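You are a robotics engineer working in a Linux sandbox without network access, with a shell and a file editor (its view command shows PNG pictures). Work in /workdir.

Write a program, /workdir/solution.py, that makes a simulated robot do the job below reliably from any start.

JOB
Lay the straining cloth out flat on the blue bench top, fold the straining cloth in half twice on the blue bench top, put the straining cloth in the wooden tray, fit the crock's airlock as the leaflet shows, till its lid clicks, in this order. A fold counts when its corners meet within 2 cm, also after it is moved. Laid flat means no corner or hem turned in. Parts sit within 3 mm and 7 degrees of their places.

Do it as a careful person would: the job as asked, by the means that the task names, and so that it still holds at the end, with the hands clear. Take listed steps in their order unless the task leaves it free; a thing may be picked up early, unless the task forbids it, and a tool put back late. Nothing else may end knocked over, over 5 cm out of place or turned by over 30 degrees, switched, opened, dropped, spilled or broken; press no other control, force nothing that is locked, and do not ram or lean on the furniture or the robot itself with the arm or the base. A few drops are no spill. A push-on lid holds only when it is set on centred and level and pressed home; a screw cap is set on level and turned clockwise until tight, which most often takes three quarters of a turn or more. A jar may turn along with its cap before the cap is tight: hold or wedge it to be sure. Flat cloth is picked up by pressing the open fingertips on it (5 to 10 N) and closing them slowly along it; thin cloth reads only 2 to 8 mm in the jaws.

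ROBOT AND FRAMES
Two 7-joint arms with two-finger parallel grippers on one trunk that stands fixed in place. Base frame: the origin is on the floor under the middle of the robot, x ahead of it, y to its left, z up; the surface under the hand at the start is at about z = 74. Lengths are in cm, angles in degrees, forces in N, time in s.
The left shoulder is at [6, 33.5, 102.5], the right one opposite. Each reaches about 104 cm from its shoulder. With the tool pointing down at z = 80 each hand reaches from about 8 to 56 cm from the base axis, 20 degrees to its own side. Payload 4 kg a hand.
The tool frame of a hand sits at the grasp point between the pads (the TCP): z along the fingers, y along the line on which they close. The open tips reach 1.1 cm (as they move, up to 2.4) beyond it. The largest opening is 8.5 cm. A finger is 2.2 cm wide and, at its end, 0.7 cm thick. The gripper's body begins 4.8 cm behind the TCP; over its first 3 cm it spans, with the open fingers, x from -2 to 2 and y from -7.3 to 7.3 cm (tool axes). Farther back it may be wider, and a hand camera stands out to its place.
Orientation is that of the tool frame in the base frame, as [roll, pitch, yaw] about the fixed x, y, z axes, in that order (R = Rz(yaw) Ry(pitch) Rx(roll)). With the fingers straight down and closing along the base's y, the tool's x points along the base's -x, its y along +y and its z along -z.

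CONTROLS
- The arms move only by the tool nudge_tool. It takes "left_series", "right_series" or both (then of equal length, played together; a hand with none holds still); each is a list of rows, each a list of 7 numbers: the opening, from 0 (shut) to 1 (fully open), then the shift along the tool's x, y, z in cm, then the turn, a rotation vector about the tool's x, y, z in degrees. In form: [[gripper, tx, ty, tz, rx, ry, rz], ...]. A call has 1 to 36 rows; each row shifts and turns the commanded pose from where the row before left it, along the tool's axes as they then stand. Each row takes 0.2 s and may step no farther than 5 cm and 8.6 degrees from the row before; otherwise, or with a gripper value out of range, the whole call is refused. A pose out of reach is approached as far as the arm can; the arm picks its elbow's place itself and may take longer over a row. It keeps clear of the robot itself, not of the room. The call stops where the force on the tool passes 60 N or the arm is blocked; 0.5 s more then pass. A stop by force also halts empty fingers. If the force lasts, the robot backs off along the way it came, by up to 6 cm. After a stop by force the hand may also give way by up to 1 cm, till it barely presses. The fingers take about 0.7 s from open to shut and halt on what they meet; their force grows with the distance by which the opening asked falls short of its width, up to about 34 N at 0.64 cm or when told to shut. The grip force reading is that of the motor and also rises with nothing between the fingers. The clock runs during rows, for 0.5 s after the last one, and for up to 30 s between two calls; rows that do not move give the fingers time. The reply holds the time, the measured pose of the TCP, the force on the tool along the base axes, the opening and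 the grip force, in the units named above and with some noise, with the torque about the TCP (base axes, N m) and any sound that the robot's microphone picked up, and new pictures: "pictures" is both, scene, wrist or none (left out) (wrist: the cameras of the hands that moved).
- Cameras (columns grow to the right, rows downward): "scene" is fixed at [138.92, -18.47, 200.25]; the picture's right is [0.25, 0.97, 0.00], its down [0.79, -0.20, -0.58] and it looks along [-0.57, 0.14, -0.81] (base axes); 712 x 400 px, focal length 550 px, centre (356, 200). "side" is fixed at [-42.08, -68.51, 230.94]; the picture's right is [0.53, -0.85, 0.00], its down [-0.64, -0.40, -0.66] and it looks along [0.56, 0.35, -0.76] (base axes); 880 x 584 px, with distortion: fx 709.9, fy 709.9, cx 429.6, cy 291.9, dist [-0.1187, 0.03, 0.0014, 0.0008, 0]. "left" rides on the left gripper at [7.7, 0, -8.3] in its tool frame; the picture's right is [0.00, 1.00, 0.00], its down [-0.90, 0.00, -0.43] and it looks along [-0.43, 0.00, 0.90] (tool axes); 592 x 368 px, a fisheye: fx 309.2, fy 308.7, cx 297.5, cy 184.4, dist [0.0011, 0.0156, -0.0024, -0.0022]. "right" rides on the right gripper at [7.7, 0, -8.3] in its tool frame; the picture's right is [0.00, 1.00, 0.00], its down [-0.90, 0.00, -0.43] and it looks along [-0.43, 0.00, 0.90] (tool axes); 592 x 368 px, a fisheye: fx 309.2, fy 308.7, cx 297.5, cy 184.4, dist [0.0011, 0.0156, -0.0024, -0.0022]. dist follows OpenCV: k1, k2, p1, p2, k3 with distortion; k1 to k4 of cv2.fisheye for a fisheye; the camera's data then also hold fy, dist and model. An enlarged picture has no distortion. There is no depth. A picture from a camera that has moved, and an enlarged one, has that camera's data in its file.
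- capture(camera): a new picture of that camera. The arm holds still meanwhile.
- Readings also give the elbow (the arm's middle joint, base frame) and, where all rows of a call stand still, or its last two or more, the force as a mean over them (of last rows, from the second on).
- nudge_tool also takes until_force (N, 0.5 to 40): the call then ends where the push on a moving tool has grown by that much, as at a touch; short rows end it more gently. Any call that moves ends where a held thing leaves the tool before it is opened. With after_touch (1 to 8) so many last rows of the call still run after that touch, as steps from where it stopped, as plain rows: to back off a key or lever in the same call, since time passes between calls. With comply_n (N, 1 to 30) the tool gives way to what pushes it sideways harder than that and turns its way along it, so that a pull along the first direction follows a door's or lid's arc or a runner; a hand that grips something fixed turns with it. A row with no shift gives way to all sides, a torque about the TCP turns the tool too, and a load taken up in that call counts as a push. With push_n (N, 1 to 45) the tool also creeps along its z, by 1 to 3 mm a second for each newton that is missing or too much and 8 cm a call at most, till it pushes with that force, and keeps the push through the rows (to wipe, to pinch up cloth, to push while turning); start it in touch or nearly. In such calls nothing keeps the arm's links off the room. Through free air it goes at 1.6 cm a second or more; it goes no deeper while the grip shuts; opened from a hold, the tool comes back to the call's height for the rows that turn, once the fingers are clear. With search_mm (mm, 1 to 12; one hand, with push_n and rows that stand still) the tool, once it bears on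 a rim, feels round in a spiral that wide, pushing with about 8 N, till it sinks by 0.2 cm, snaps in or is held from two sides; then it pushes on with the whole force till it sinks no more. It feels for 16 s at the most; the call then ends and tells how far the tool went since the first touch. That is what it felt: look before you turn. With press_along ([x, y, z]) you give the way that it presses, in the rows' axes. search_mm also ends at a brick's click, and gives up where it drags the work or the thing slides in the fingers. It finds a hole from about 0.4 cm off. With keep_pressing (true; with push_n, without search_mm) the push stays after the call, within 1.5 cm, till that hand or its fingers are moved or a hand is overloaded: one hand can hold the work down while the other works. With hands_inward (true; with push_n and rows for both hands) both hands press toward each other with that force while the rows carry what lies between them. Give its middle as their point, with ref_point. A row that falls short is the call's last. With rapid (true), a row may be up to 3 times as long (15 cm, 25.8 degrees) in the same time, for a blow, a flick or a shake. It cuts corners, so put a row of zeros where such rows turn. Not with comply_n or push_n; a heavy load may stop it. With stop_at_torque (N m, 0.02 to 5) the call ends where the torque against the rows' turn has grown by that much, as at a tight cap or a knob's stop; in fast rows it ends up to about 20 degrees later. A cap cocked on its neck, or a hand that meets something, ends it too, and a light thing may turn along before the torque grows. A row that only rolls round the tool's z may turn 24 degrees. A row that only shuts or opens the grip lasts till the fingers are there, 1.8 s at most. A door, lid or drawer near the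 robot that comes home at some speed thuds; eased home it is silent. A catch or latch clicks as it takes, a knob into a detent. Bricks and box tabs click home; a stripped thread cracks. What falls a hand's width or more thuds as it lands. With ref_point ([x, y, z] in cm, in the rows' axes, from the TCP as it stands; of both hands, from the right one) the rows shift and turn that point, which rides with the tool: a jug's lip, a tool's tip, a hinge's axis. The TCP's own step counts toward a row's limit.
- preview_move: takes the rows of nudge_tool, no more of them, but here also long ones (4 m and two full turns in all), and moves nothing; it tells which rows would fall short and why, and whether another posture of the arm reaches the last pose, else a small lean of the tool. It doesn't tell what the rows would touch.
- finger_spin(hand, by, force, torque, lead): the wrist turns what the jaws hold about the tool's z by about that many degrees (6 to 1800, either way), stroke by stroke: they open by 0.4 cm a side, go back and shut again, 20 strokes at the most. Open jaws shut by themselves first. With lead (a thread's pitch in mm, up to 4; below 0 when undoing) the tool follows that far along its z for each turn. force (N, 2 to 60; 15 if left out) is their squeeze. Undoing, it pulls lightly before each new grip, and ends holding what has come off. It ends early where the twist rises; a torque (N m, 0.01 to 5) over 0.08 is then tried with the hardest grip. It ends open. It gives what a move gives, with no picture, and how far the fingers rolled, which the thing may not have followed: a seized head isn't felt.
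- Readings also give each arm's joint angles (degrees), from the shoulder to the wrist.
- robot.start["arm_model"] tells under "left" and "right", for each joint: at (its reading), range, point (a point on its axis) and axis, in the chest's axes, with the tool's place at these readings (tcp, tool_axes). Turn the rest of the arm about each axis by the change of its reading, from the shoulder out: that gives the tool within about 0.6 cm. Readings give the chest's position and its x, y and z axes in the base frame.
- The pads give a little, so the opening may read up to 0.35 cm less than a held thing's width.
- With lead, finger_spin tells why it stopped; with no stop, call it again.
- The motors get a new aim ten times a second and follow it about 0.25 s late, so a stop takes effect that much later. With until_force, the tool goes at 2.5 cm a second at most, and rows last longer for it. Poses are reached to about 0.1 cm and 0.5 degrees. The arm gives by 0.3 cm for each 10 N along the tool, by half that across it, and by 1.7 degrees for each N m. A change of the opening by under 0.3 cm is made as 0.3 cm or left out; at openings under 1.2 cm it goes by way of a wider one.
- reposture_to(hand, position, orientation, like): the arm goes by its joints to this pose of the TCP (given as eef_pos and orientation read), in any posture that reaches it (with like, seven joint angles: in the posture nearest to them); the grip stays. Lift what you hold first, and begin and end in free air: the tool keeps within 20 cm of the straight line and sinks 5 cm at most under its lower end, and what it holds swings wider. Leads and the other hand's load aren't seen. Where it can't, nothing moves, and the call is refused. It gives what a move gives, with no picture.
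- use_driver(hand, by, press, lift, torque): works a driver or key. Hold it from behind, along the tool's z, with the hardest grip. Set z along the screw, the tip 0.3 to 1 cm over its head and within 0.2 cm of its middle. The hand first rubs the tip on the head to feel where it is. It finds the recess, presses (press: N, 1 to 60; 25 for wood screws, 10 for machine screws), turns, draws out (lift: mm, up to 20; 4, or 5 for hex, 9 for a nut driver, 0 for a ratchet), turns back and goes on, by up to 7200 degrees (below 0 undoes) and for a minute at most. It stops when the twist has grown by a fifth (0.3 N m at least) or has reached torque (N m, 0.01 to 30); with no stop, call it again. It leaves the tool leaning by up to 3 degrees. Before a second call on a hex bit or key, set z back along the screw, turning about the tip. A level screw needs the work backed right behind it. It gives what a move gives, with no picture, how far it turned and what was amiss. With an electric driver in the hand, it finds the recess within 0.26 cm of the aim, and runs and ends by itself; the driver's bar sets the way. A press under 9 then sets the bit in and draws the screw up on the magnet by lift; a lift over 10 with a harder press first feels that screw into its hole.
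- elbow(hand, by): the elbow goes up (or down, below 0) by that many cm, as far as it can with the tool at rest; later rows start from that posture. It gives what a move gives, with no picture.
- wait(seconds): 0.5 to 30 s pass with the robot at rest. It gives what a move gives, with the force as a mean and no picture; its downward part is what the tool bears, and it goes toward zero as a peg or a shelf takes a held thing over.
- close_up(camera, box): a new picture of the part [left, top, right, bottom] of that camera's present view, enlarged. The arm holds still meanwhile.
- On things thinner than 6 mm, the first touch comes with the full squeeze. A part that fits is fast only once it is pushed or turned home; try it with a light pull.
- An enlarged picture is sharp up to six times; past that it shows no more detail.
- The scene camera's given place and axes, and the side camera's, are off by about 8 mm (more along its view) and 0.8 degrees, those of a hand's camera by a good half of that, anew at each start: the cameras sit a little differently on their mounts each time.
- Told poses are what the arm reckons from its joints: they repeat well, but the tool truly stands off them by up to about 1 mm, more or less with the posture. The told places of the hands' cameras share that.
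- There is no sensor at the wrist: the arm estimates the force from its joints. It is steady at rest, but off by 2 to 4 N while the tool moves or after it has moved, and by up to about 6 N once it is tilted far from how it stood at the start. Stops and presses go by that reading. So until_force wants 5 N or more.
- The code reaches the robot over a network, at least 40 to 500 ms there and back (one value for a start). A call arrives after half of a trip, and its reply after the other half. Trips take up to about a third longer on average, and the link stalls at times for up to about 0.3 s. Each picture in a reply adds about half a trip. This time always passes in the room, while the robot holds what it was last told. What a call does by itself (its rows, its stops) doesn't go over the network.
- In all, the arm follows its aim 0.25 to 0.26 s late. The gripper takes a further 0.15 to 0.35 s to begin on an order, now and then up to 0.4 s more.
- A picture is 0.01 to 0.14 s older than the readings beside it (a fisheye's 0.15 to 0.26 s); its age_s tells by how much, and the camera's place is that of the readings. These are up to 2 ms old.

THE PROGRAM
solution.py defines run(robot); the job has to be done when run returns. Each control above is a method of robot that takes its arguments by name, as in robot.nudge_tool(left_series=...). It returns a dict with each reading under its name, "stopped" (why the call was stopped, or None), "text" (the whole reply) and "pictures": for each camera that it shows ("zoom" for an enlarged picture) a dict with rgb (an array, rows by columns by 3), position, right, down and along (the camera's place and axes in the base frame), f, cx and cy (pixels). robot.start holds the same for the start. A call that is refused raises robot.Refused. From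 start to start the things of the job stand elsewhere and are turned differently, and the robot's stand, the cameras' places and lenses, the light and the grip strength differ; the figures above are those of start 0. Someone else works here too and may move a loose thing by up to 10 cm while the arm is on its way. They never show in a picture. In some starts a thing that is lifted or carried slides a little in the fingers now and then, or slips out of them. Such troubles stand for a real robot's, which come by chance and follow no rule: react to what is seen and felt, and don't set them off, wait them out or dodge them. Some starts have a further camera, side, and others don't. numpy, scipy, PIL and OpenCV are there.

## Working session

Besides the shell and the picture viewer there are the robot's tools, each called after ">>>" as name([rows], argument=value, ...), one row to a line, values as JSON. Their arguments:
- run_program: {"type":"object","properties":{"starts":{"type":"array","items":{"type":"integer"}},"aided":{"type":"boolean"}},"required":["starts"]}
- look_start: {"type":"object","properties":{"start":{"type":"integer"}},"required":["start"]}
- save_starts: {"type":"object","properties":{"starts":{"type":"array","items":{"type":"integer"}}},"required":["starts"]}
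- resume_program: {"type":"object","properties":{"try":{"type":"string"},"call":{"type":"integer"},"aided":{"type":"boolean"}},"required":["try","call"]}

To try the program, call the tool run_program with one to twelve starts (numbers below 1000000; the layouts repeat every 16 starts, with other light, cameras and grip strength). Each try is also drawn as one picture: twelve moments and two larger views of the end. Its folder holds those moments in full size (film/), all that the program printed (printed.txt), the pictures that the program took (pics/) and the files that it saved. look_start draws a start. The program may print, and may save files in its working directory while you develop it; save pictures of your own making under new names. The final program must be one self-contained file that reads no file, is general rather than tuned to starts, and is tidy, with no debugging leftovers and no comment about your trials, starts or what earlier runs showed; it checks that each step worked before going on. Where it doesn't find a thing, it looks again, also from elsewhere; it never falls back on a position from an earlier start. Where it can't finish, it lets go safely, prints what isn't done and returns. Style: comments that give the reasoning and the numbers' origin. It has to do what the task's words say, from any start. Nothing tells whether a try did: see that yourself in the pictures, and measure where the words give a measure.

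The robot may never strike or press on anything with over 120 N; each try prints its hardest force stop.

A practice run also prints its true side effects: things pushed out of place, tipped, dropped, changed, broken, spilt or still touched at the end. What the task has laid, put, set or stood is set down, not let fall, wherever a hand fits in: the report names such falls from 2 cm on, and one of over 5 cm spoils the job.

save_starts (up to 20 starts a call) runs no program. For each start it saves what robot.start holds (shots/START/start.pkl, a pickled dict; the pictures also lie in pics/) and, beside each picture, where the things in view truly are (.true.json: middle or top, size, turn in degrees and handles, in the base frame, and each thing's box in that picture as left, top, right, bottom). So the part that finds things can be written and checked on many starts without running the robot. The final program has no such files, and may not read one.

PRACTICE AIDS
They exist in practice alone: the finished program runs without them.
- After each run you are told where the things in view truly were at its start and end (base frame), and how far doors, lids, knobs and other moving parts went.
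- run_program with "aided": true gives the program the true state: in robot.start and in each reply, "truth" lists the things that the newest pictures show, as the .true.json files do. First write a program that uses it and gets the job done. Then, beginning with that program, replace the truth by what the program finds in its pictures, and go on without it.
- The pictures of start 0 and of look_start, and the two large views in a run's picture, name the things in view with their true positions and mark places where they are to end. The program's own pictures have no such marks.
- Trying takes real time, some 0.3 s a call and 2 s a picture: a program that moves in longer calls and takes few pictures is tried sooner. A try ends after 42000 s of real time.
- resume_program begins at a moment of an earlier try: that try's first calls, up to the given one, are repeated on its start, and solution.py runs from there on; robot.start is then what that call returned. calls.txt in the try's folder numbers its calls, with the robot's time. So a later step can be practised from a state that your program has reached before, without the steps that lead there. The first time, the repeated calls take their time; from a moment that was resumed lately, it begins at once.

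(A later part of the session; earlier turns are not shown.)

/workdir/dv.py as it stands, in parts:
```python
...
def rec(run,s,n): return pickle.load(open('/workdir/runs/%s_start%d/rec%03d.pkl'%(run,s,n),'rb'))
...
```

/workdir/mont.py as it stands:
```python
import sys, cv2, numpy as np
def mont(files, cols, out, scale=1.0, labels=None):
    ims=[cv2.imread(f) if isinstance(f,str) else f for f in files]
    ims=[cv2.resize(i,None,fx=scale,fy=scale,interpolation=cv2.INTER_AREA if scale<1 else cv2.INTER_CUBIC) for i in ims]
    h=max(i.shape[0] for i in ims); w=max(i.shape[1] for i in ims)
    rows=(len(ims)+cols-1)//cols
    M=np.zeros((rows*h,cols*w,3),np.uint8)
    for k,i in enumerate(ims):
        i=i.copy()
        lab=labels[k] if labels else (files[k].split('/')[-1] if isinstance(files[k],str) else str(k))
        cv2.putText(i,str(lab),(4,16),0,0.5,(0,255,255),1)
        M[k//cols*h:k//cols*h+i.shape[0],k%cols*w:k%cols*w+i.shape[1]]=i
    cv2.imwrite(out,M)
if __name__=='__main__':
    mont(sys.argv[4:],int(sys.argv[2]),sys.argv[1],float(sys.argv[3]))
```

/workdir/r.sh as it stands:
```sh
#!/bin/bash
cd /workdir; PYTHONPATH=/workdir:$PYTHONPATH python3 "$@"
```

```bash
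cd /workdir; cat > t10.py <<'E'
from dv import *
ims=[]
for s,n in ((20,59),(20,71),(21,57),(21,55),(20,85),(20,87)):
    r=rec('016',s,n); k=next(iter(r['pictures'])); im=r['pictures'][k]['rgb'][:,:,::-1]
    h=368; im=cv2.resize(im,(int(im.shape[1]*h/im.shape[0]),h)); c=np.zeros((368,592,3),np.uint8); c[:,:min(592,im.shape[1])]=im[:,:592]; ims.append(c)
cv2.imwrite('v/a.png',np.vstack([np.hstack(ims[i:i+3]) for i in range(0,6,3)]))
E
./r.sh t10.py; grep -A3 -E '^  #(58|59|60|61) ' runs/016_start21/log.txt | cut -c1-400 | head -20
```

```text
  #58 t89.8 come_over<shift_part<put_right | l p[66.3, 53.7, 101.2] F[1, 1, 2] g5.25/0 J[-11, 47, 24, 44, -18, 88, 75]
  #59 t91.5 come_over<shift_part<put_right | l p[66.5, 53.7, 86.0] F[2, 0, 3] g5.25/0 J[-10, 55, 21, 55, -18, 73, 77]
  #60 t92.7 grip<shift_part<put_right | l p[66.4, 53.8, 79.2] F[-1, 0, 3] g5.25/0 J[-10, 59, 21, 59, -20, 65, 78]
  #61 t94.7 grip<shift_part<put_right | l p[66.8, 53.6, 78.0] F[0, 1, 2] g5.25/0 J[-11, 60, 20, 61, -21, 62, 80] | stopped in row 5 (left hand): the force on the tool changed by as much as was asked; the commanded pose now lies on the row's line, as far along as the tool got
Fitting the airlock: the fingers missed the bung
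  #62 t96.4 put_back<fit | l p[66.6, 53.8, 83.1] F[2, -1, 1] g5.25/0 J[-11, 56, 20, 58, -19, 67, 79]
  #63 t100.0 see_things<fit | l p[52.1, 18.5, 111.4] F[0, 2, 3] g8.51/0 J[63, 8, 46, 93, 1, 58, -18]
```

View /workdir/v/a.png

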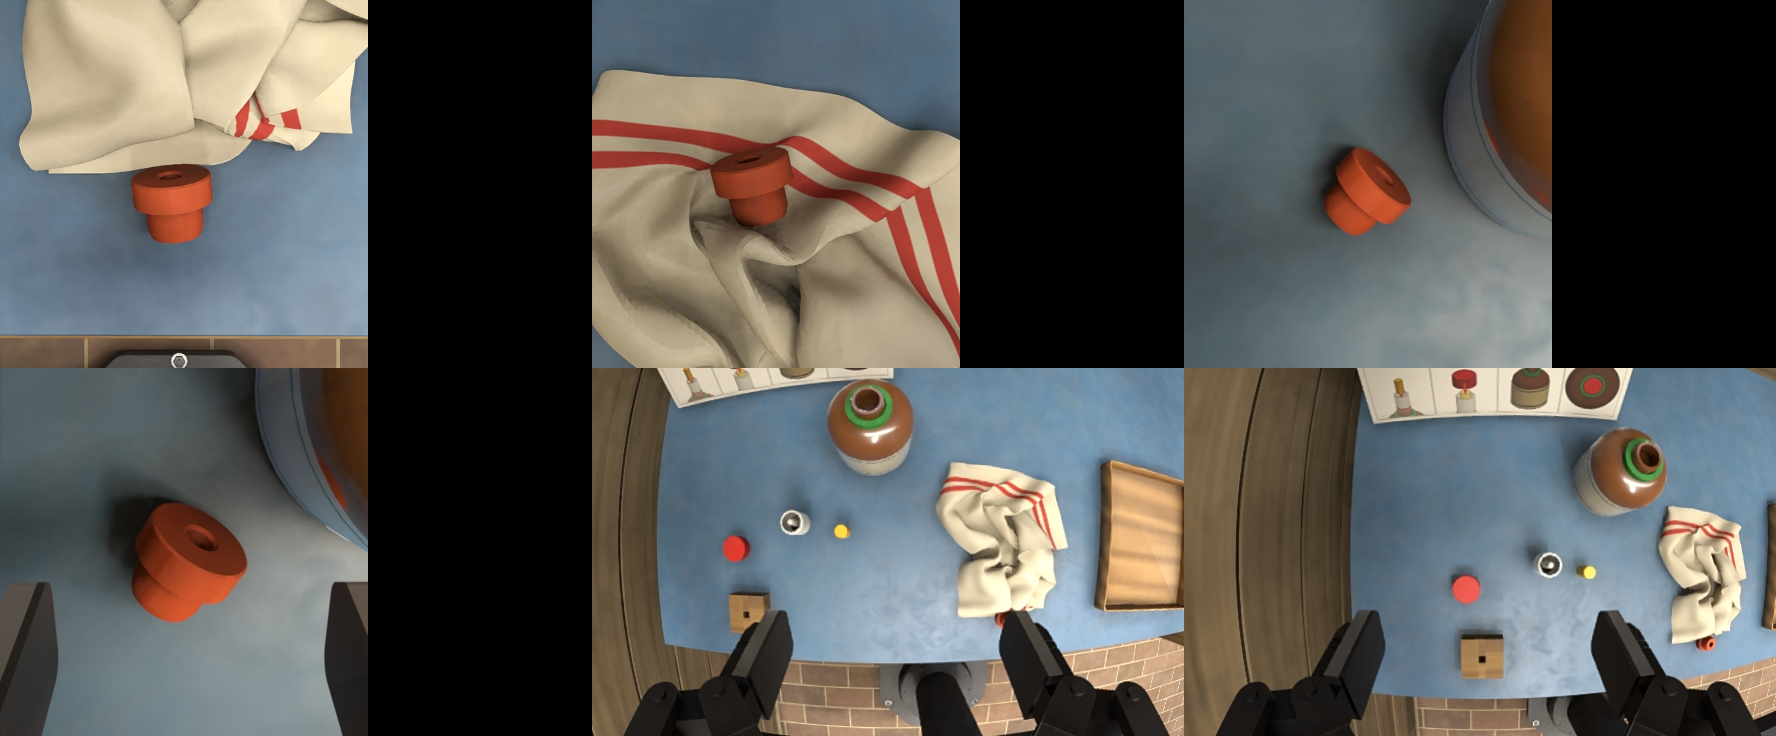

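```bash
cd /workdir; cat cm.py; python3 cm.py 016 200 16 17 25 27; grep -l slipped runs/*/log.txt runs/*/printed.txt 2>/dev/null; grep -h "does not hold" runs/01[4-6]*/log.txt | sort | uniq -c
```

```text
import sys,glob,cv2,numpy as np
# cm.py run starts... : one row of cloth looks per start
run=sys.argv[1]; rows=[]; W=int(sys.argv[2]); n=1200//W
for s in sys.argv[3:]:
    fs=sorted(glob.glob('runs/%s_start%s/c*.jpg'%(run,s))); ims=[]
    for f in fs:
        im=cv2.resize(cv2.imread(f),(W,W),interpolation=cv2.INTER_AREA); cv2.putText(im,'%s:%s'%(s,f[-7:-4]),(2,12),0,0.45,(0,0,255),1); ims.append(im)
    while len(ims)%n: ims.append(np.zeros((W,W,3),np.uint8))
    rows+=[np.hstack(ims[k:k+n]) for k in range(0,len(ims),n)]
cv2.imwrite('v/cm.png',np.vstack(rows))
      1 Laying the cloth flat: a hand does not hold the cloth
```

View /workdir/v/cm.png

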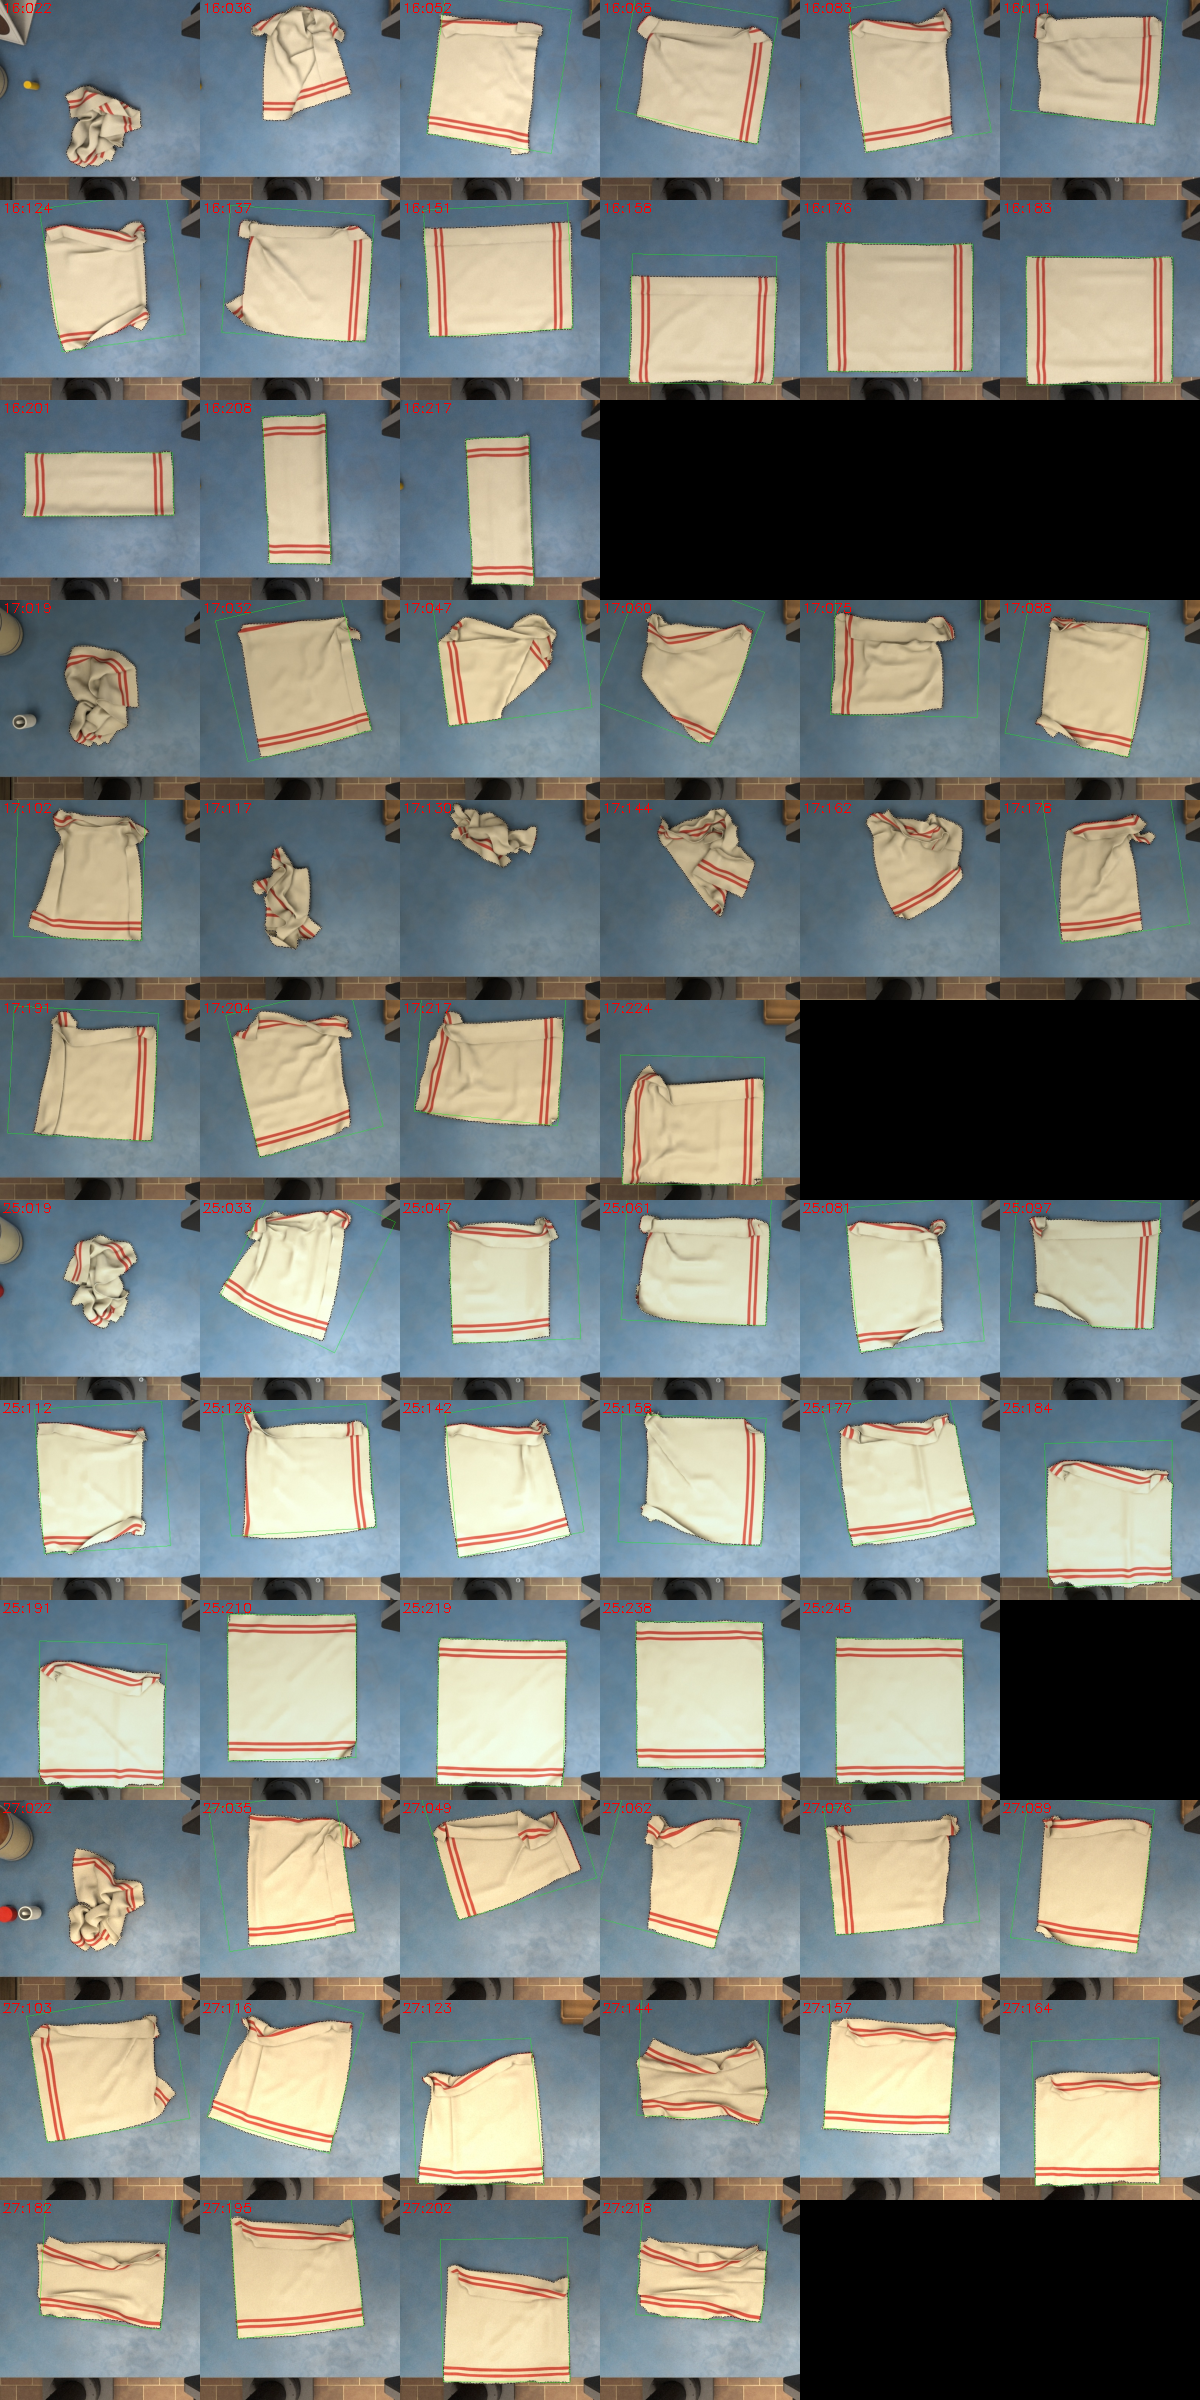

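```bash
cd /workdir; for s in 27 18 22; do echo == $s; grep -E '^  #.*(take_corners|face_pass|fold<|lift_elbow<take)' runs/016_start$s/log.txt | grep -v -E 'slide|see_cloth|capture|close_up' | sed -E 's/\| r p.*J(\[[^]]*\])/| r \1/' | cut -c1-230 | head -48; done
```

```text
== 27
  #124 t320.4 take_corners<face_pass<lay_flat | l p[57.8, -0.1, 100.5] F[2, -1, 2] g6.51/0 J[-7, 41, -38, 78, -20, 53, -10] | r [-39, 54, -4, 32, -17, 108, 33]
  #125 t322.0 lift_elbow<take_corners<face_pass | l p[57.8, -0.1, 100.5] F[0, 0, 1] g6.51/0 J[1, 38, -22, 78, -32, 57, -1] | left hand out of reach, approached as far as the arm can: row 1
  #126 t326.2 take_corners<face_pass<lay_flat | l p[29.5, -10.6, 82.6] F[-1, 0, 2] g6.51/0 J[-18, 108, -82, 132, -37, -34, 53] | r [-68, 63, -11, 88, -17, 92, 71]
  #127 t331.1 lift_elbow<take_corners<face_pass | l p[29.5, -10.6, 82.6] F[0, -2, 2] g6.51/0 J[4, 66, -35, 132, 53, -46, -59]
  #128 t333.2 take_corners<face_pass<lay_flat | l p[29.4, -10.5, 74.3] F[0, -2, 2] g6.51/0 J[12, 83, -28, 134, 39, -68, -42] | r [-73, 72, -9, 89, -21, 82, 74]
  #129 t334.1 take_corners<face_pass<lay_flat | l p[29.4, -10.5, 74.3] F[0, -2, 2] g6.51/0 J[12, 83, -28, 134, 39, -68, -42]
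  #130 t335.0 take_corners<face_pass<lay_flat | l p[29.5, -10.9, 74.5] F[-1, -1, 0] g6.51/0 J[12, 82, -28, 134, 38, -67, -42]
  #131 t339.3 take_corners<face_pass<lay_flat | l p[30.6, -13.9, 75.1] F[-1, -5, 4] g0.17/31 J[15, 80, -31, 130, 35, -63, -45] | r [-72, 71, -11, 94, -23, 77, 74]
  #133 t342.7 face_pass<lay_flat<put_cloth_away | l p[34.5, -14.2, 98.1] F[-1, -4, 1] g0.17/30 J[-13, 59, -76, 117, 10, 2, -122] | r [-45, 44, 14, 88, -32, 111, -15]
  #134 t345.5 face_pass<lay_flat<put_cloth_away | l p[29.7, -8.9, 109.4] F[-2, -1, 2] g0.17/31 J[-29, 45, -94, 118, 3, 17, -130] | r [-34, 15, 16, 98, -28, 107, -30] | the left upper arm leant on something, up to 55 N | hardest pr
  #165 t428.1 take_corners<face_pass<lay_flat | l p[57.8, -0.9, 100.5] F[0, -1, 0] g6.49/0 J[2, 38, -22, 78, -32, 56, -3] | r [-38, 54, 0, 32, -20, 108, 34] | hardest press of base, trunk or arm so far: 42 N
  #166 t429.4 lift_elbow<take_corners<face_pass | l p[57.8, -0.9, 100.5] F[0, -2, 2] g6.49/0 J[8, 37, -12, 78, -39, 59, 2] | left hand out of reach, approached as far as the arm can: row 1 | hardest press of base, trunk or arm so 
  #167 t433.4 take_corners<face_pass<lay_flat | l p[29.5, -11.4, 82.7] F[1, 0, 2] g6.49/0 J[11, 62, -28, 132, -126, 51, 115] | r [-65, 63, -7, 88, -19, 93, 73] | hardest press of base, trunk or arm so far: 42 N
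  #168 t434.9 lift_elbow<take_corners<face_pass | l p[29.5, -11.4, 82.7] F[2, -2, 2] g6.49/0 J[22, 58, -12, 132, -122, 64, 105] | left hand out of reach, approached as far as the arm can: row 1 | hardest press of base, trunk or ar
  #169 t436.9 take_corners<face_pass<lay_flat | l p[29.3, -11.4, 74.2] F[1, 0, 4] g6.49/0 J[28, 77, -12, 134, -140, 81, 121] | r [-70, 72, -6, 89, -24, 82, 76] | hardest press of base, trunk or arm so far: 42 N
  #170 t437.8 take_corners<face_pass<lay_flat | l p[29.3, -11.4, 74.2] F[1, 0, 4] g6.49/0 J[28, 77, -12, 134, -140, 81, 121] | hardest press of base, trunk or arm so far: 42 N
  #171 t438.7 take_corners<face_pass<lay_flat | l p[29.6, -11.5, 74.5] F[2, 1, 2] g6.49/0 J[28, 76, -12, 134, -139, 80, 120] | hardest press of base, trunk or arm so far: 42 N
  #172 t443.6 take_corners<face_pass<lay_flat | l p[30.6, -14.6, 75.2] F[0, -1, 1] g0.17/30 J[30, 73, -14, 130, -142, 74, 116] | r [-68, 70, -6, 94, -26, 79, 77] | hardest press of base, trunk or arm so far: 42 N
  #174 t447.0 face_pass<lay_flat<put_cloth_away | l p[34.6, -14.5, 98.1] F[-2, -2, -1] g0.17/30 J[-13, 62, -78, 117, -115, -4, 3] | r [-42, 45, 19, 89, -33, 112, -13] | hardest press of base, trunk or arm so far: 42 N
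  #175 t448.7 face_pass<lay_flat<put_cloth_away | l p[31.5, -8.7, 107.5] F[-1, -4, 3] g0.17/30 J[-25, 61, -102, 119, -125, -24, 4] | r [-33, 21, 22, 98, -30, 109, -24] | the left forearm leant on something, up to 19 N | hardest pr
  #203 t531.4 take_corners<face_pass<lay_flat | l p[57.7, -0.8, 100.8] F[1, -2, 1] g6.51/0 J[1, 38, -23, 78, -31, 56, -3] | r [-38, 54, 0, 31, -20, 108, 34] | hardest press of base, trunk or arm so far: 42 N
  #204 t532.7 lift_elbow<take_corners<face_pass | l p[57.6, -0.7, 100.8] F[0, 0, 2] g6.51/0 J[6, 36, -14, 78, -38, 58, 2] | left hand out of reach, approached as far as the arm can: row 1 | hardest press of base, trunk or arm so f
  #205 t536.7 take_corners<face_pass<lay_flat | l p[29.6, -11.4, 82.9] F[0, -1, 2] g6.51/0 J[11, 62, -28, 132, -126, 52, 115] | r [-66, 63, -7, 87, -19, 94, 73] | hardest press of base, trunk or arm so far: 42 N
  #206 t538.1 lift_elbow<take_corners<face_pass | l p[29.5, -11.3, 82.9] F[0, -1, 1] g6.51/0 J[22, 58, -12, 133, -122, 64, 105] | left hand out of reach, approached as far as the arm can: row 1 | hardest press of base, trunk or ar
  #207 t540.3 take_corners<face_pass<lay_flat | l p[29.3, -11.3, 74.4] F[0, 1, 2] g6.51/0 J[28, 76, -12, 134, -140, 81, 120] | r [-70, 72, -6, 88, -23, 83, 76] | hardest press of base, trunk or arm so far: 42 N
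  #208 t544.6 take_corners<face_pass<lay_flat | l p[30.3, -14.4, 75.0] F[3, -4, 2] g0.17/30 J[30, 73, -14, 130, -143, 76, 117] | r [-69, 70, -7, 94, -25, 79, 76] | hardest press of base, trunk or arm so far: 42 N
  #210 t548.0 face_pass<lay_flat<put_cloth_away | l p[34.2, -14.1, 98.0] F[0, -4, 1] g0.17/31 J[-13, 59, -76, 118, -120, -1, 7] | r [-42, 45, 18, 88, -32, 112, -14] | hardest press of base, trunk or arm so far: 42 N
  #211 t550.7 face_pass<lay_flat<put_cloth_away | l p[29.5, -9.5, 108.4] F[0, -1, 3] g0.17/31 J[-24, 56, -102, 119, -128, -22, 5] | r [-32, 18, 20, 98, -29, 109, -28] | the left forearm leant on something, up to 66 N | hardest pre
== 18
  #54 t130.8 take_corners<face_pass<lay_flat | l p[57.7, 9.6, 100.5] F[1, -1, 0] g6.51/0 J[-16, 38, -32, 81, -25, 60, 2] | r [-38, 54, -1, 37, -29, 110, 33]
  #55 t132.6 lift_elbow<take_corners<face_pass | l p[57.7, 9.6, 100.5] F[0, -2, 0] g6.51/0 J[-2, 34, -9, 82, -40, 66, 13] | left hand out of reach, approached as far as the arm can: row 1
  #56 t135.8 take_corners<face_pass<lay_flat | l p[34.4, -0.7, 82.6] F[2, -1, -2] g6.51/0 J[-11, 62, -27, 130, -98, 45, 103] | r [-57, 62, -5, 93, -27, 88, 73]
  #57 t137.5 lift_elbow<take_corners<face_pass | l p[34.5, -0.7, 82.6] F[1, -2, -2] g6.51/0 J[4, 58, -7, 131, -98, 63, 99] | left hand out of reach, approached as far as the arm can: row 1
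  #58 t138.8 take_corners<face_pass<lay_flat | l p[34.3, -0.8, 74.2] F[1, -1, -2] g6.51/0 J[5, 76, -7, 134, -117, 72, 121] | r [-61, 71, -4, 95, -33, 78, 78]
  #59 t139.8 take_corners<face_pass<lay_flat | l p[34.4, -0.8, 74.2] F[1, -1, -2] g6.51/0 J[5, 76, -7, 134, -117, 72, 121] | r [-61, 71, -4, 95, -33, 78, 78]
  #60 t140.8 take_corners<face_pass<lay_flat | l p[34.6, -0.9, 74.6] F[1, -2, -1] g6.51/0 J[6, 75, -8, 134, -118, 72, 122]
  #61 t145.0 take_corners<face_pass<lay_flat | l p[35.6, -3.9, 75.1] F[0, -3, -1] g0.17/31 J[10, 73, -10, 132, -122, 70, 118] | r [-59, 69, -6, 99, -35, 74, 78]
  #63 t148.9 face_pass<lay_flat<put_cloth_away | l p[39.5, -3.9, 98.1] F[2, -3, -1] g0.17/32 J[12, 31, -4, 118, -81, 62, -35] | r [-34, 44, 18, 91, -40, 109, -19]
  #64 t152.5 face_pass<lay_flat<put_cloth_away | l p[34.2, -4.0, 90.3] F[1, -5, -2] g0.17/31 J[14, 37, -6, 128, -92, 55, -16] | r [-36, 47, 20, 102, -36, 95, -7]
  #65 t158.3 face_pass<lay_flat<put_cloth_away | l p[72.4, -4.8, 77.2] F[0, -4, 0] g0.17/32 J[25, 71, 22, 45, -58, 63, -146] | r [-10, 74, 34, 43, -63, 88, -113]
  #67 t162.4 let_go_of_faces<face_pass<lay_flat | l p[71.8, -2.2, 81.6] F[1, -1, 0] g1.96/0 J[25, 66, 24, 50, -58, 66, -144] | r [-13, 71, 35, 40, -61, 92, -115]
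  #69 t166.6 let_go_of_faces<face_pass<lay_flat | l p[74.4, -2.0, 80.0] F[1, -2, -2] g0.00/25 J[22, 71, 24, 40, -57, 68, -148] | r [-16, 77, 33, 26, -61, 94, -121]
  #70 t168.0 let_go_of_faces<face_pass<lay_flat | l p[74.2, -0.0, 89.9] F[0, -1, -1] g0.00/25 J[22, 61, 26, 46, -58, 71, -146] | r [-14, 62, 34, 46, -63, 88, -107]
  #71 t173.0 rest<let_go_of_faces<face_pass | l p[48.7, 31.1, 102.1] F[0, -1, 1] g8.50/0 J[11, 17, 12, 91, -4, 72, 2] | r [18, 18, 22, 91, -7, 73, 4]
  #81 t197.4 take_corners<fold<fold_twice | l p[57.5, 9.7, 100.6] F[0, -2, -1] g6.51/0 J[2, 34, -1, 83, -45, 69, 16] | r [-32, 54, 20, 39, -43, 113, 39]
  #82 t201.2 take_corners<fold<fold_twice | l p[34.3, -0.7, 82.6] F[2, -2, 0] g6.51/0 J[-4, 59, -17, 131, -98, 54, 102] | r [-49, 61, 6, 93, -33, 93, 80]
  #83 t202.5 lift_elbow<take_corners<fold | l p[34.3, -0.7, 82.6] F[2, -3, -1] g6.51/0 J[1, 58, -11, 131, -98, 59, 101] | left hand out of reach, approached as far as the arm can: row 1
  #84 t204.0 take_corners<fold<fold_twice | l p[34.2, -0.6, 74.2] F[1, -3, -1] g6.51/0 J[3, 76, -10, 134, -117, 69, 124] | r [-55, 71, 6, 95, -40, 82, 85]
  #85 t205.0 take_corners<fold<fold_twice | l p[34.2, -0.6, 74.2] F[1, -3, -1] g6.51/0 J[3, 76, -10, 134, -117, 69, 124]
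  #86 t205.9 take_corners<fold<fold_twice | l p[34.7, -0.9, 74.5] F[2, -2, -1] g6.51/0 J[3, 76, -10, 134, -118, 69, 123]
  #87 t210.9 take_corners<fold<fold_twice | l p[35.6, -4.0, 75.1] F[-1, -5, 0] g0.17/31 J[7, 74, -13, 131, -122, 67, 120] | r [-52, 69, 4, 100, -42, 79, 85]
  #89 t214.9 fold<fold_twice<put_cloth_away | l p[52.8, -3.9, 92.1] F[1, -7, -2] g0.17/31 J[-27, 82, -87, 99, -131, -30, 30] | r [-27, 56, 20, 75, -54, 105, -39]
  #90 t218.6 fold<fold_twice<put_cloth_away | l p[69.7, -4.6, 77.3] F[-1, -6, -1] g0.17/31 J[2, 82, -64, 43, -144, -62, -6] | r [-10, 72, 34, 46, -60, 90, -113]
  #92 t221.9 let_go_of_faces<fold<fold_twice | l p[69.5, -1.7, 81.6] F[0, 0, -1] g1.96/0 J[-1, 78, -66, 46, -144, -64, -6] | r [-13, 70, 34, 42, -58, 94, -115]
  #94 t226.0 let_go_of_faces<fold<fold_twice | l p[72.1, -1.5, 80.1] F[1, 0, -2] g0.00/26 J[2, 81, -65, 36, -145, -68, -1] | r [-16, 75, 33, 31, -58, 96, -121]
  #95 t228.2 let_go_of_faces<fold<fold_twice | l p[71.9, 0.5, 89.9] F[1, -2, 0] g0.00/26 J[-3, 72, -67, 42, -146, -70, -3] | r [-14, 62, 35, 45, -60, 93, -110]
  #122 t305.5 take_corners<fold<fold_twice | l p[58.0, 3.1, 100.8] F[0, 0, -1] g6.47/0 J[1, 36, -15, 79, -37, 61, 5] | r [-25, 43, 7, 64, -40, 97, 35]
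  #123 t306.5 lift_elbow<take_corners<fold | l p[58.0, 3.2, 100.8] F[0, -1, 0] g6.47/0 J[1, 36, -15, 79, -37, 61, 5] | left hand out of reach, approached as far as the arm can: row 1
  #124 t310.1 take_corners<fold<fold_twice | l p[34.8, -7.2, 83.0] F[2, 0, -2] g6.47/0 J[-4, 64, -33, 127, -109, 41, 106] | r [-39, 57, 2, 115, -45, 75, 85]
  #125 t311.8 lift_elbow<take_corners<fold | l p[34.8, -7.2, 83.0] F[1, -2, 0] g6.47/0 J[10, 58, -14, 127, -108, 58, 98] | left hand out of reach, approached as far as the arm can: row 1
  #126 t313.4 take_corners<fold<fold_twice | l p[34.7, -7.1, 74.5] F[1, -2, -1] g6.47/0 J[14, 74, -13, 130, -127, 70, 119] | r [-44, 70, 1, 118, -55, 65, 97]
  #127 t317.5 take_corners<fold<fold_twice | l p[35.6, -10.6, 75.4] F[0, -10, -1] g0.24/31 J[17, 72, -15, 127, -130, 67, 115] | r [-42, 69, -2, 120, -58, 62, 98]
  #128 t321.2 squeeze<take_corners<fold | r [-42, 69, -2, 120, -58, 62, 98]
  #130 t325.8 fold<fold_twice<put_cloth_away | l p[55.4, -10.1, 95.0] F[-1, -14, -3] g0.24/31 J[9, 46, -15, 90, -72, 50, -64] | r [-13, 47, 14, 89, -62, 91, -45]
  #131 t326.8 fold<fold_twice<put_cloth_away | l p[55.4, -10.1, 95.0] F[-1, -13, -3] g0.24/32 J[9, 46, -15, 90, -72, 50, -64] | r [-13, 47, 14, 90, -62, 91, -45]
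  #132 t327.8 fold<fold_twice<put_cloth_away | l p[55.6, -9.9, 94.8] F[-1, -20, -2] g0.24/31 J[9, 47, -15, 89, -71, 50, -64] | r [-13, 48, 14, 89, -62, 91, -45]
  #133 t328.8 fold<fold_twice<put_cloth_away | l p[55.5, -9.8, 94.8] F[-1, -26, -4] g0.24/31 J[9, 47, -15, 89, -71, 51, -64] | r [-13, 47, 14, 89, -62, 91, -46]
  #134 t332.8 fold<fold_twice<put_cloth_away | l p[75.1, -9.4, 77.9] F[-3, -26, -1] g0.35/32 J[26, 70, 13, 45, -51, 50, -145] | r [3, 72, 29, 44, -61, 82, -128]
  #135 t333.8 fold<fold_twice<put_cloth_away | l p[75.1, -9.4, 77.9] F[-3, -26, 0] g0.35/31 J[26, 70, 13, 45, -51, 50, -145] | r [3, 72, 29, 44, -61, 82, -127]
  #136 t334.8 fold<fold_twice<put_cloth_away | l p[75.1, -9.4, 77.5] F[-3, -30, -1] g0.28/31 J[27, 71, 14, 45, -51, 50, -146] | r [3, 72, 30, 43, -60, 82, -128]
  #138 t338.8 let_go_of_faces<fold<fold_twice | l p[75.5, -4.1, 81.2] F[1, 0, -1] g1.99/0 J[25, 64, 15, 52, -49, 50, -145] | r [0, 69, 32, 43, -57, 86, -129]
  #140 t342.3 let_go_of_faces<fold<fold_twice | l p[78.0, -3.8, 80.0] F[0, -1, 0] g0.00/25 J[23, 69, 16, 43, -48, 54, -147] | r [-2, 75, 32, 30, -58, 90, -134]
  #141 t344.4 let_go_of_faces<fold<fold_twice | l p[77.8, -2.2, 90.0] F[0, -1, 0] g0.00/25 J[23, 61, 17, 44, -46, 59, -150] | r [-2, 62, 33, 41, -59, 88, -127]
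== 22
  #62 t150.3 take_corners<face_pass<lay_flat | l p[57.9, 9.5, 100.8] F[0, 1, 1] g6.48/0 J[-4, 35, -11, 81, -40, 66, 12] | r [-42, 54, -14, 38, -20, 107, 29]
  #63 t151.3 lift_elbow<take_corners<face_pass | l p[57.9, 9.5, 100.8] F[0, 1, 1] g6.48/0 J[-4, 35, -11, 81, -40, 66, 12] | left hand out of reach, approached as far as the arm can: row 1
  #64 t154.7 take_corners<face_pass<lay_flat | l p[29.2, -0.9, 82.8] F[1, 1, 1] g6.48/0 J[-2, 62, -17, 140, -107, 56, 115] | r [-69, 61, -17, 100, -17, 82, 69]
  #65 t156.0 lift_elbow<take_corners<face_pass | l p[29.3, -0.9, 82.9] F[0, 2, 0] g6.48/0 J[3, 60, -11, 140, -106, 62, 113] | left hand out of reach, approached as far as the arm can: row 1
  #66 t157.3 take_corners<face_pass<lay_flat | l p[29.1, -0.9, 74.4] F[-1, 2, 0] g6.48/0 J[6, 82, -10, 141, -122, 77, 135] | r [-74, 71, -14, 101, -21, 70, 73]
  #67 t162.4 take_corners<face_pass<lay_flat | l p[30.1, -3.9, 75.0] F[0, 0, -1] g0.20/9 J[10, 79, -13, 139, -127, 75, 131] | r [-72, 70, -16, 105, -23, 66, 73]
  #68 t164.3 squeeze<take_corners<face_pass | l p[30.1, -3.9, 75.1] F[0, 1, 1] g0.20/30 J[10, 79, -13, 139, -127, 75, 131]
  #70 t168.0 face_pass<lay_flat<put_cloth_away | l p[34.0, -4.0, 98.0] F[0, 0, -1] g0.20/30 J[-31, 67, -87, 126, -134, -12, 29] | r [-44, 39, 7, 99, -32, 102, -19]
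  #71 t171.5 face_pass<lay_flat<put_cloth_away | l p[28.9, -4.0, 90.1] F[0, -1, 1] g0.20/31 J[-20, 58, -63, 136, -133, 13, 31] | r [-48, 43, 8, 109, -28, 88, -9]
  #72 t177.3 face_pass<lay_flat<put_cloth_away | l p[67.1, -5.0, 77.0] F[0, -1, 2] g0.20/30 J[2, 80, -60, 49, -149, -58, -6] | r [-13, 70, 23, 48, -49, 87, -117]
  #74 t181.2 let_go_of_faces<face_pass<lay_flat | l p[66.7, -2.6, 81.4] F[1, 0, 1] g2.01/0 J[-2, 75, -61, 52, -149, -61, -7] | r [-15, 68, 24, 45, -47, 92, -119]
  #76 t184.6 let_go_of_faces<face_pass<lay_flat | l p[69.2, -2.3, 79.8] F[0, 0, 1] g0.00/24 J[0, 78, -60, 44, -150, -64, -3] | r [-17, 74, 23, 34, -48, 95, -123]
  #77 t186.0 let_go_of_faces<face_pass<lay_flat | l p[69.1, -0.3, 89.8] F[0, 0, 0] g0.00/24 J[-3, 70, -63, 45, -152, -70, -5] | r [-17, 61, 24, 43, -49, 94, -118]
  #78 t191.7 rest<let_go_of_faces<face_pass | l p[67.1, 0.2, 98.0] F[0, 0, 0] g0.00/24 J[-3, 64, -66, 45, -153, -76, -8] | r [4, 18, 2, 90, -1, 72, -2]
  #79 t201.3 rest<let_go_of_faces<face_pass | l p[49.0, 31.0, 102.0] F[0, 0, 1] g0.00/24 J[4, 18, 2, 90, 0, 72, -2]
  #89 t223.9 take_corners<fold<fold_twice | l p[57.7, 9.6, 100.8] F[1, 1, 1] g6.48/0 J[-4, 34, -10, 82, -40, 66, 12] | r [-37, 54, 4, 38, -33, 110, 35]
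  #90 t224.9 lift_elbow<take_corners<fold | l p[57.7, 9.6, 100.8] F[1, 1, 1] g6.48/0 J[-4, 34, -10, 82, -40, 66, 12] | left hand out of reach, approached as far as the arm can: row 1
  #91 t228.8 take_corners<fold<fold_twice | l p[29.3, -0.9, 82.8] F[1, 0, 0] g6.48/0 J[-2, 62, -18, 140, -107, 56, 116] | r [-58, 59, 1, 100, -26, 87, 81]
  #92 t230.1 lift_elbow<take_corners<fold | l p[29.3, -0.9, 82.9] F[0, 1, 0] g6.48/0 J[3, 60, -11, 140, -106, 62, 113] | left hand out of reach, approached as far as the arm can: row 1
  #93 t231.6 take_corners<fold<fold_twice | l p[29.2, -0.8, 74.4] F[0, 0, 1] g6.48/0 J[6, 82, -10, 142, -122, 77, 136] | r [-63, 70, 2, 101, -33, 77, 86]
  #94 t236.5 take_corners<fold<fold_twice | l p[30.1, -3.9, 74.9] F[0, -1, 0] g0.15/30 J[10, 79, -14, 139, -128, 75, 132] | r [-61, 68, 0, 105, -35, 73, 87]
  #96 t240.4 fold<fold_twice<put_cloth_away | l p[46.9, -3.8, 91.7] F[0, -6, -1] g0.15/30 J[-28, 75, -80, 110, -134, -18, 28] | r [-27, 52, 24, 86, -52, 104, -32]
  #97 t243.9 fold<fold_twice<put_cloth_away | l p[63.8, -4.6, 77.2] F[1, -4, 3] g0.15/31 J[-1, 76, -57, 60, -151, -51, -9] | r [-7, 69, 38, 58, -60, 90, -108]
  #99 t247.1 let_go_of_faces<fold<fold_twice | l p[63.5, -1.7, 81.6] F[0, -1, 1] g1.96/0 J[-5, 71, -59, 63, -151, -54, -10] | r [-10, 66, 40, 55, -58, 95, -109]
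  #101 t250.5 let_go_of_faces<fold<fold_twice | l p[66.0, -1.6, 80.0] F[1, 1, 1] g0.00/25 J[-3, 75, -59, 56, -150, -58, -7] | r [-11, 70, 38, 46, -59, 96, -114]
  #102 t252.0 let_go_of_faces<fold<fold_twice | l p[66.0, 0.4, 90.0] F[0, 0, 0] g0.00/24 J[-5, 67, -62, 53, -154, -67, -8] | r [-13, 62, 41, 45, -59, 102, -114]
  #127 t324.7 take_corners<fold<fold_twice | l p[57.8, 8.7, 100.7] F[1, 1, 1] g6.53/0 J[-4, 35, -14, 81, -38, 64, 10] | r [-10, 41, 26, 72, -51, 98, 39]
  #128 t326.1 lift_elbow<take_corners<fold | r [-16, 40, 15, 71, -45, 94, 36] | right hand out of reach, approached as far as the arm can: row 1
  #129 t327.1 lift_elbow<take_corners<fold | l p[57.8, 8.7, 100.6] F[2, 1, 1] g6.53/0 J[-4, 35, -14, 81, -38, 64, 10] | left hand out of reach, approached as far as the arm can: row 1
  #130 t330.9 take_corners<fold<fold_twice | l p[29.2, -1.6, 82.7] F[-1, 2, 1] g6.53/0 J[-3, 62, -21, 139, -109, 53, 116] | r [-33, 57, 7, 130, -52, 69, 99]
  #131 t332.5 lift_elbow<take_corners<fold | l p[29.2, -1.6, 82.7] F[0, 1, 1] g6.53/0 J[0, 61, -17, 139, -108, 57, 115] | left hand out of reach, approached as far as the arm can: row 1
  #132 t334.0 take_corners<fold<fold_twice | l p[29.0, -1.5, 74.4] F[1, 2, 0] g6.53/0 J[3, 82, -14, 141, -124, 73, 138] | r [-41, 73, 5, 131, -65, 60, 116]
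  #133 t334.9 take_corners<fold<fold_twice | l p[29.0, -1.5, 74.4] F[1, 2, 0] g6.53/0 J[3, 82, -14, 141, -124, 73, 138] | r [-41, 73, 5, 131, -65, 59, 116]
  #134 t335.9 take_corners<fold<fold_twice | l p[29.3, -1.8, 74.5] F[1, 2, -1] g6.53/0 J[4, 82, -14, 141, -125, 72, 137] | r [-41, 73, 4, 130, -65, 60, 115]
  #135 t340.0 take_corners<fold<fold_twice | l p[30.3, -5.1, 75.2] F[1, -6, 0] g0.24/30 J[8, 80, -19, 138, -130, 71, 134] | r [-37, 73, 1, 133, -71, 58, 116]
  #136 t343.6 squeeze<take_corners<fold | r [-37, 73, 1, 133, -71, 58, 117]
  #138 t347.8 fold<fold_twice<put_cloth_away | l p[49.8, -4.8, 94.3] F[0, -10, -1] g0.24/30 J[-27, 78, -86, 103, -131, -26, 26] | r [-8, 41, 14, 104, -64, 84, -39]
  #139 t348.7 fold<fold_twice<put_cloth_away | l p[49.8, -4.8, 94.3] F[-1, -10, -1] g0.24/30 J[-27, 78, -86, 103, -131, -26, 26] | r [-8, 41, 14, 104, -64, 84, -39]
  #140 t349.7 fold<fold_twice<put_cloth_away | l p[49.8, -4.7, 94.4] F[1, -18, -1] g0.24/30 J[-27, 78, -87, 103, -132, -27, 26] | r [-8, 41, 14, 104, -64, 84, -40]
  #141 t350.7 fold<fold_twice<put_cloth_away | r [-8, 41, 15, 104, -64, 84, -40]
  #142 t354.6 fold<fold_twice<put_cloth_away | l p[69.2, -4.8, 77.6] F[0, -21, 3] g0.27/30 J[2, 82, -64, 44, -144, -61, -6] | r [9, 67, 29, 57, -60, 79, -126]
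  #143 t355.6 fold<fold_twice<put_cloth_away | l p[69.2, -4.8, 77.6] F[0, -21, 3] g0.27/30 J[2, 82, -64, 44, -144, -61, -6]
  #144 t356.5 fold<fold_twice<put_cloth_away | l p[69.4, -4.6, 77.4] F[-2, -21, 2] g0.27/30 J[2, 82, -64, 44, -144, -61, -6]
  #146 t360.4 let_go_of_faces<fold<fold_twice | l p[69.7, -0.2, 81.6] F[1, 1, 2] g1.96/0 J[-2, 76, -63, 47, -145, -64, -6] | r [7, 63, 31, 57, -57, 83, -127]
  #148 t363.9 let_go_of_faces<fold<fold_twice | l p[72.2, -0.1, 80.2] F[1, 1, 2] g0.00/25 J[1, 80, -64, 37, -145, -68, -2] | r [5, 68, 31, 49, -58, 85, -130]
  #149 t365.2 let_go_of_faces<fold<fold_twice | l p[72.0, 1.7, 90.2] F[1, 1, 0] g0.00/24 J[-3, 71, -66, 42, -146, -70, -4] | r [3, 62, 32, 42, -55, 94, -136]
  #174 t432.9 take_corners<put_in_tray<put_cloth_away | l p[58.1, 8.2, 100.7] F[0, 1, 1] g6.53/0 J[-4, 36, -14, 80, -37, 64, 8] | r [-8, 42, 30, 71, -53, 100, 40]
  #175 t434.2 lift_elbow<take_corners<put_in_tray | r [-12, 41, 23, 71, -49, 97, 38] | right hand out of reach, approached as far as the arm can: row 1
```

```bash
cd /workdir; cat kin.py; cat ikfit.py
```

```text
import pickle,numpy as np,math
from scipy.spatial.transform import Rotation as Rot
D=pickle.load(open('/workdir/shots/0/start.pkl','rb'))
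def fk(h,q):
    m=D['arm_model'][h]; R=np.eye(3); t=np.array(D['chest position'],float); P=[];A=[]
    for a,p,dq in zip(m['axis'],m['point'],np.array(q)-m['at']):
        a=np.array(a);p=np.array(p); P.append(R@p+t); A.append(R@a)
        Q=Rot.from_rotvec(a*math.radians(dq)).as_matrix(); t=t+R@(p-Q@p); R=R@Q
    return R@m['tcp']+t,R@np.array(m['tool_axes']).T,np.array(P),np.array(A)
def ik(h,q,p,R,n=25):
    q=np.array(q,float)
    for i in range(n):
        p0,R0,P,A=fk(h,q); e=np.r_[p-p0,20*Rot.from_matrix(R@R0.T).as_rotvec()]
        J=np.r_[np.cross(A,p0-P).T,20*A.T]; Ji=J.T@np.linalg.inv(J@J.T+0.5*np.eye(6))
        g=np.r_[np.cross(A[:3],P[3]-P[:3])[:,2],0,0,0,0]*0.004
        dq=Ji@e+(np.eye(7)-Ji@J)@g; q=q+np.degrees(dq)*min(1,0.3/np.abs(dq).max())
    return q,np.linalg.norm(e)
def side(h,alpha,theta,roll):
    """fingers point alpha from +x toward the other hand, theta below level; roll 0: camera far side, 90: on top, 180: near side"""
    s=1 if h=='right' else -1; a=math.radians(alpha*s); t=math.radians(theta)
    z=np.array([math.cos(a)*math.cos(t),math.sin(a)*math.cos(t),-math.sin(t)]); far=s*np.array([math.sin(a),-math.cos(a),0]); top=np.array([math.cos(a)*math.sin(t),math.sin(a)*math.sin(t),math.cos(t)])
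    x=far*math.cos(math.radians(roll))+top*math.sin(math.radians(roll)); return np.c_[x,np.cross(z,x),z]
if __name__=='__main__':
    np.set_printoptions(precision=0,suppress=True,linewidth=200)
    import json
    c=json.load(open('start0/pics/000_side.json'))
    import cv2
    def ray(u,v,z):
        n=cv2.undistortPoints(np.array([[[u,v]]],float),np.array([[709.9,0,429.6],[0,709.9,291.9],[0,0,1]]),np.array([-0.1187,0.03,0.0014,0.0008,0]))[0,0]
        d=np.array(c['right'])*n[0]+np.array(c['down'])*n[1]+np.array(c['along']); o=np.array(c['position']); return o+d*(z-o[2])/d[2]
    for uv in ((268,515),(128,428),(487,541),(190,392),(410,555)): print(uv,ray(*uv,74))
    for h in ('left','right'):
      sg=1 if h=='left' else -1
      for edge in (33,43):
        for y0 in (-10,-20):
          for al,th in ((70,15),(70,30),(55,30)):
            for r0,r1 in ((180,0),(0,-180)):
                q=[0,20,0,90,0,70,0]; q,e=ik(h,q,np.array([45,sg*25,100.]),side(h,90,90,0),60)
                p=np.array([edge-2,y0+sg*9,75.])
                for k in np.linspace(0,1,8): q,e=ik(h,q,np.array([45,sg*25,100.])*(1-k)+p*k,side(h,90+(al-90)*k,90+(th-90)*k,r0*k),8)
                q1,e1=ik(h,q,p,side(h,al,th,r0),30); P=fk(h,q1)[2]; q=q1
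                for k in np.linspace(0,1,10): q,e=ik(h,q,p+[25*k,0,15*math.sin(math.pi*k)],side(h,al+(90-al)*k,th+(50-th)*k,r0+(r1-r0)*k),8)
                print(h[0],edge,y0,al,th,r0,q1,'wrist',P[5],'elbow',P[3],'->',q)
from dv import *
import kin,re
np.set_printoptions(precision=0,suppress=True,linewidth=200)
D=kin.D
def rot(a,t):
    K=np.array([[0,-a[2],a[1]],[a[2],0,-a[0]],[-a[1],a[0],0]]); return np.eye(3)+math.sin(t)*K+(1-math.cos(t))*K@K
M={h:{k:np.array(v,float) for k,v in D['arm_model'][h].items() if k in('axis','point','at','tcp','tool_axes')} for h in HANDS}; C=np.array(D['chest position'],float)
def fk(h,q):
    m=M[h]; R=np.eye(3); t=C; P=[];A=[]
    for a,p,dq in zip(m['axis'],m['point'],np.radians(q-m['at'])):
        P.append(R@p+t); A.append(R@a); Q=rot(a,dq); t=t+R@(p-Q@p); R=R@Q
    return R@m['tcp']+t,R@m['tool_axes'].T,np.array(P),np.array(A)
def ik(h,q,p,R,b=0.01,n=12,up=0,W=np.ones(7),q0=np.zeros(7),tol=0.02):
    q=np.array(q,float)
    for i in range(n):
        p0,R0,P,A=fk(h,q); E=R@R0.T; e=np.r_[p-p0,10*(E[2,1]-E[1,2]),10*(E[0,2]-E[2,0]),10*(E[1,0]-E[0,1])]
        if np.linalg.norm(e)<tol and i: break
        J=np.r_[np.cross(A,p0-P).T,20*A.T]*W; Ji=J.T@np.linalg.inv(J@J.T+0.5*np.eye(6))
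        g=-np.radians(q-q0)*b+np.r_[np.cross(A[:3],P[3]-P[:3])[:,2],0,0,0,0]*up
        dq=W*(Ji@e+(np.eye(7)-Ji@J)@g); q=q+np.degrees(dq)*min(1,0.3/np.abs(dq).max())
    return q
class A0(Arms):
    def __init__(s,h,q):
        p,R=fk(h,q)[:2]; s.p={};s.R={};s.turn={};s.opening={h:0}; s.aim_from(h,p,R,roll=0); s.h=h
    def poses(s,ways,step):
        h=s.h; out=[]
        for w in ways:
            p,R=s.p[h],s.R[h]
            for r in s.rows_to({h:w},step)[h]:
                p,R=p+R@r[1:4],R@Rot.from_rotvec(r[4:],degrees=True).as_matrix(); out.append((p,R))
        return out
def states(f):
    out=[]
    for l in open(f):
        m=re.match(r'  #(\d+) t[\d.]+ (\S+)',l)
        if m:
            d={h:(np.array(eval(p)),np.array(eval(J),float)) for h,p,J in re.findall(r'\| ([lr]) p(\[.*?\]) F.*? J(\[.*?\])',l)}
            out.append((int(m[1]),m[2],d))
    return out
def cases():
    out=[]
    for s in (16,17,18,22,25,27,29,31):
        S=states('runs/016_start%d/log.txt'%s); last={}; edge=bench_of(s if s%16<15 else 2).edge
        for n,w,d in S:
            for k,h in (('l','left'),('r','right')):
                if k not in d: continue
                p,q=d[k]
                if k in last:
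                    p0,q0,w0=last[k]
                    if w.startswith('take_c') and p0[2]>98 and 81<p[2]<85:
                        y=p[1]-face_approach(h,(edge-1.4,0))[3].p[1]; out.append((s,n,h,'app',q0,q,A0(h,q0).poses(face_approach(h,(edge-1.4,y))[1:4],4.5)))
                    if w.startswith('fold<') and p0[2]<76.5 and p[2]>85:
                        t=(p0+TIP*fk(h,q0)[1][:,2])[:2]; out.append((s,n,h,'fold',q0,q,A0(h,q0).poses(fold_ways(h,t,t+(2*(p[0]-p0[0]),0))[:4],2.5)))
                    if w.startswith('fold<') and p0[2]>88 and p[2]<80:
                        t=(p+TIP*fk(h,q)[1][:,2])[:2]; out.append((s,n,h,'fold2',q0,q,A0(h,q0).poses(fold_ways(h,t-(2*(p[0]-p0[0]),0),t)[4:],2)))
                last[k]=(p,q,w)
    return out
def replay(c,**k):
    q=c[4]
    for p,R in c[6]: q=ik(c[2],q,p,R,**k)
    return q
if __name__=='__main__':
    CS=cases()
    for c in CS:
        if c[2]=='left' and c[3]!='fold2': print(c[0],c[1],c[3],c[4],c[5],'|',*[replay(c,**k)[[2,5]] for k in (dict(b=0),dict(b=0.01),dict(b=0.03),dict(b=0,up=0.001),dict(b=0.01,up=0.001))])
```

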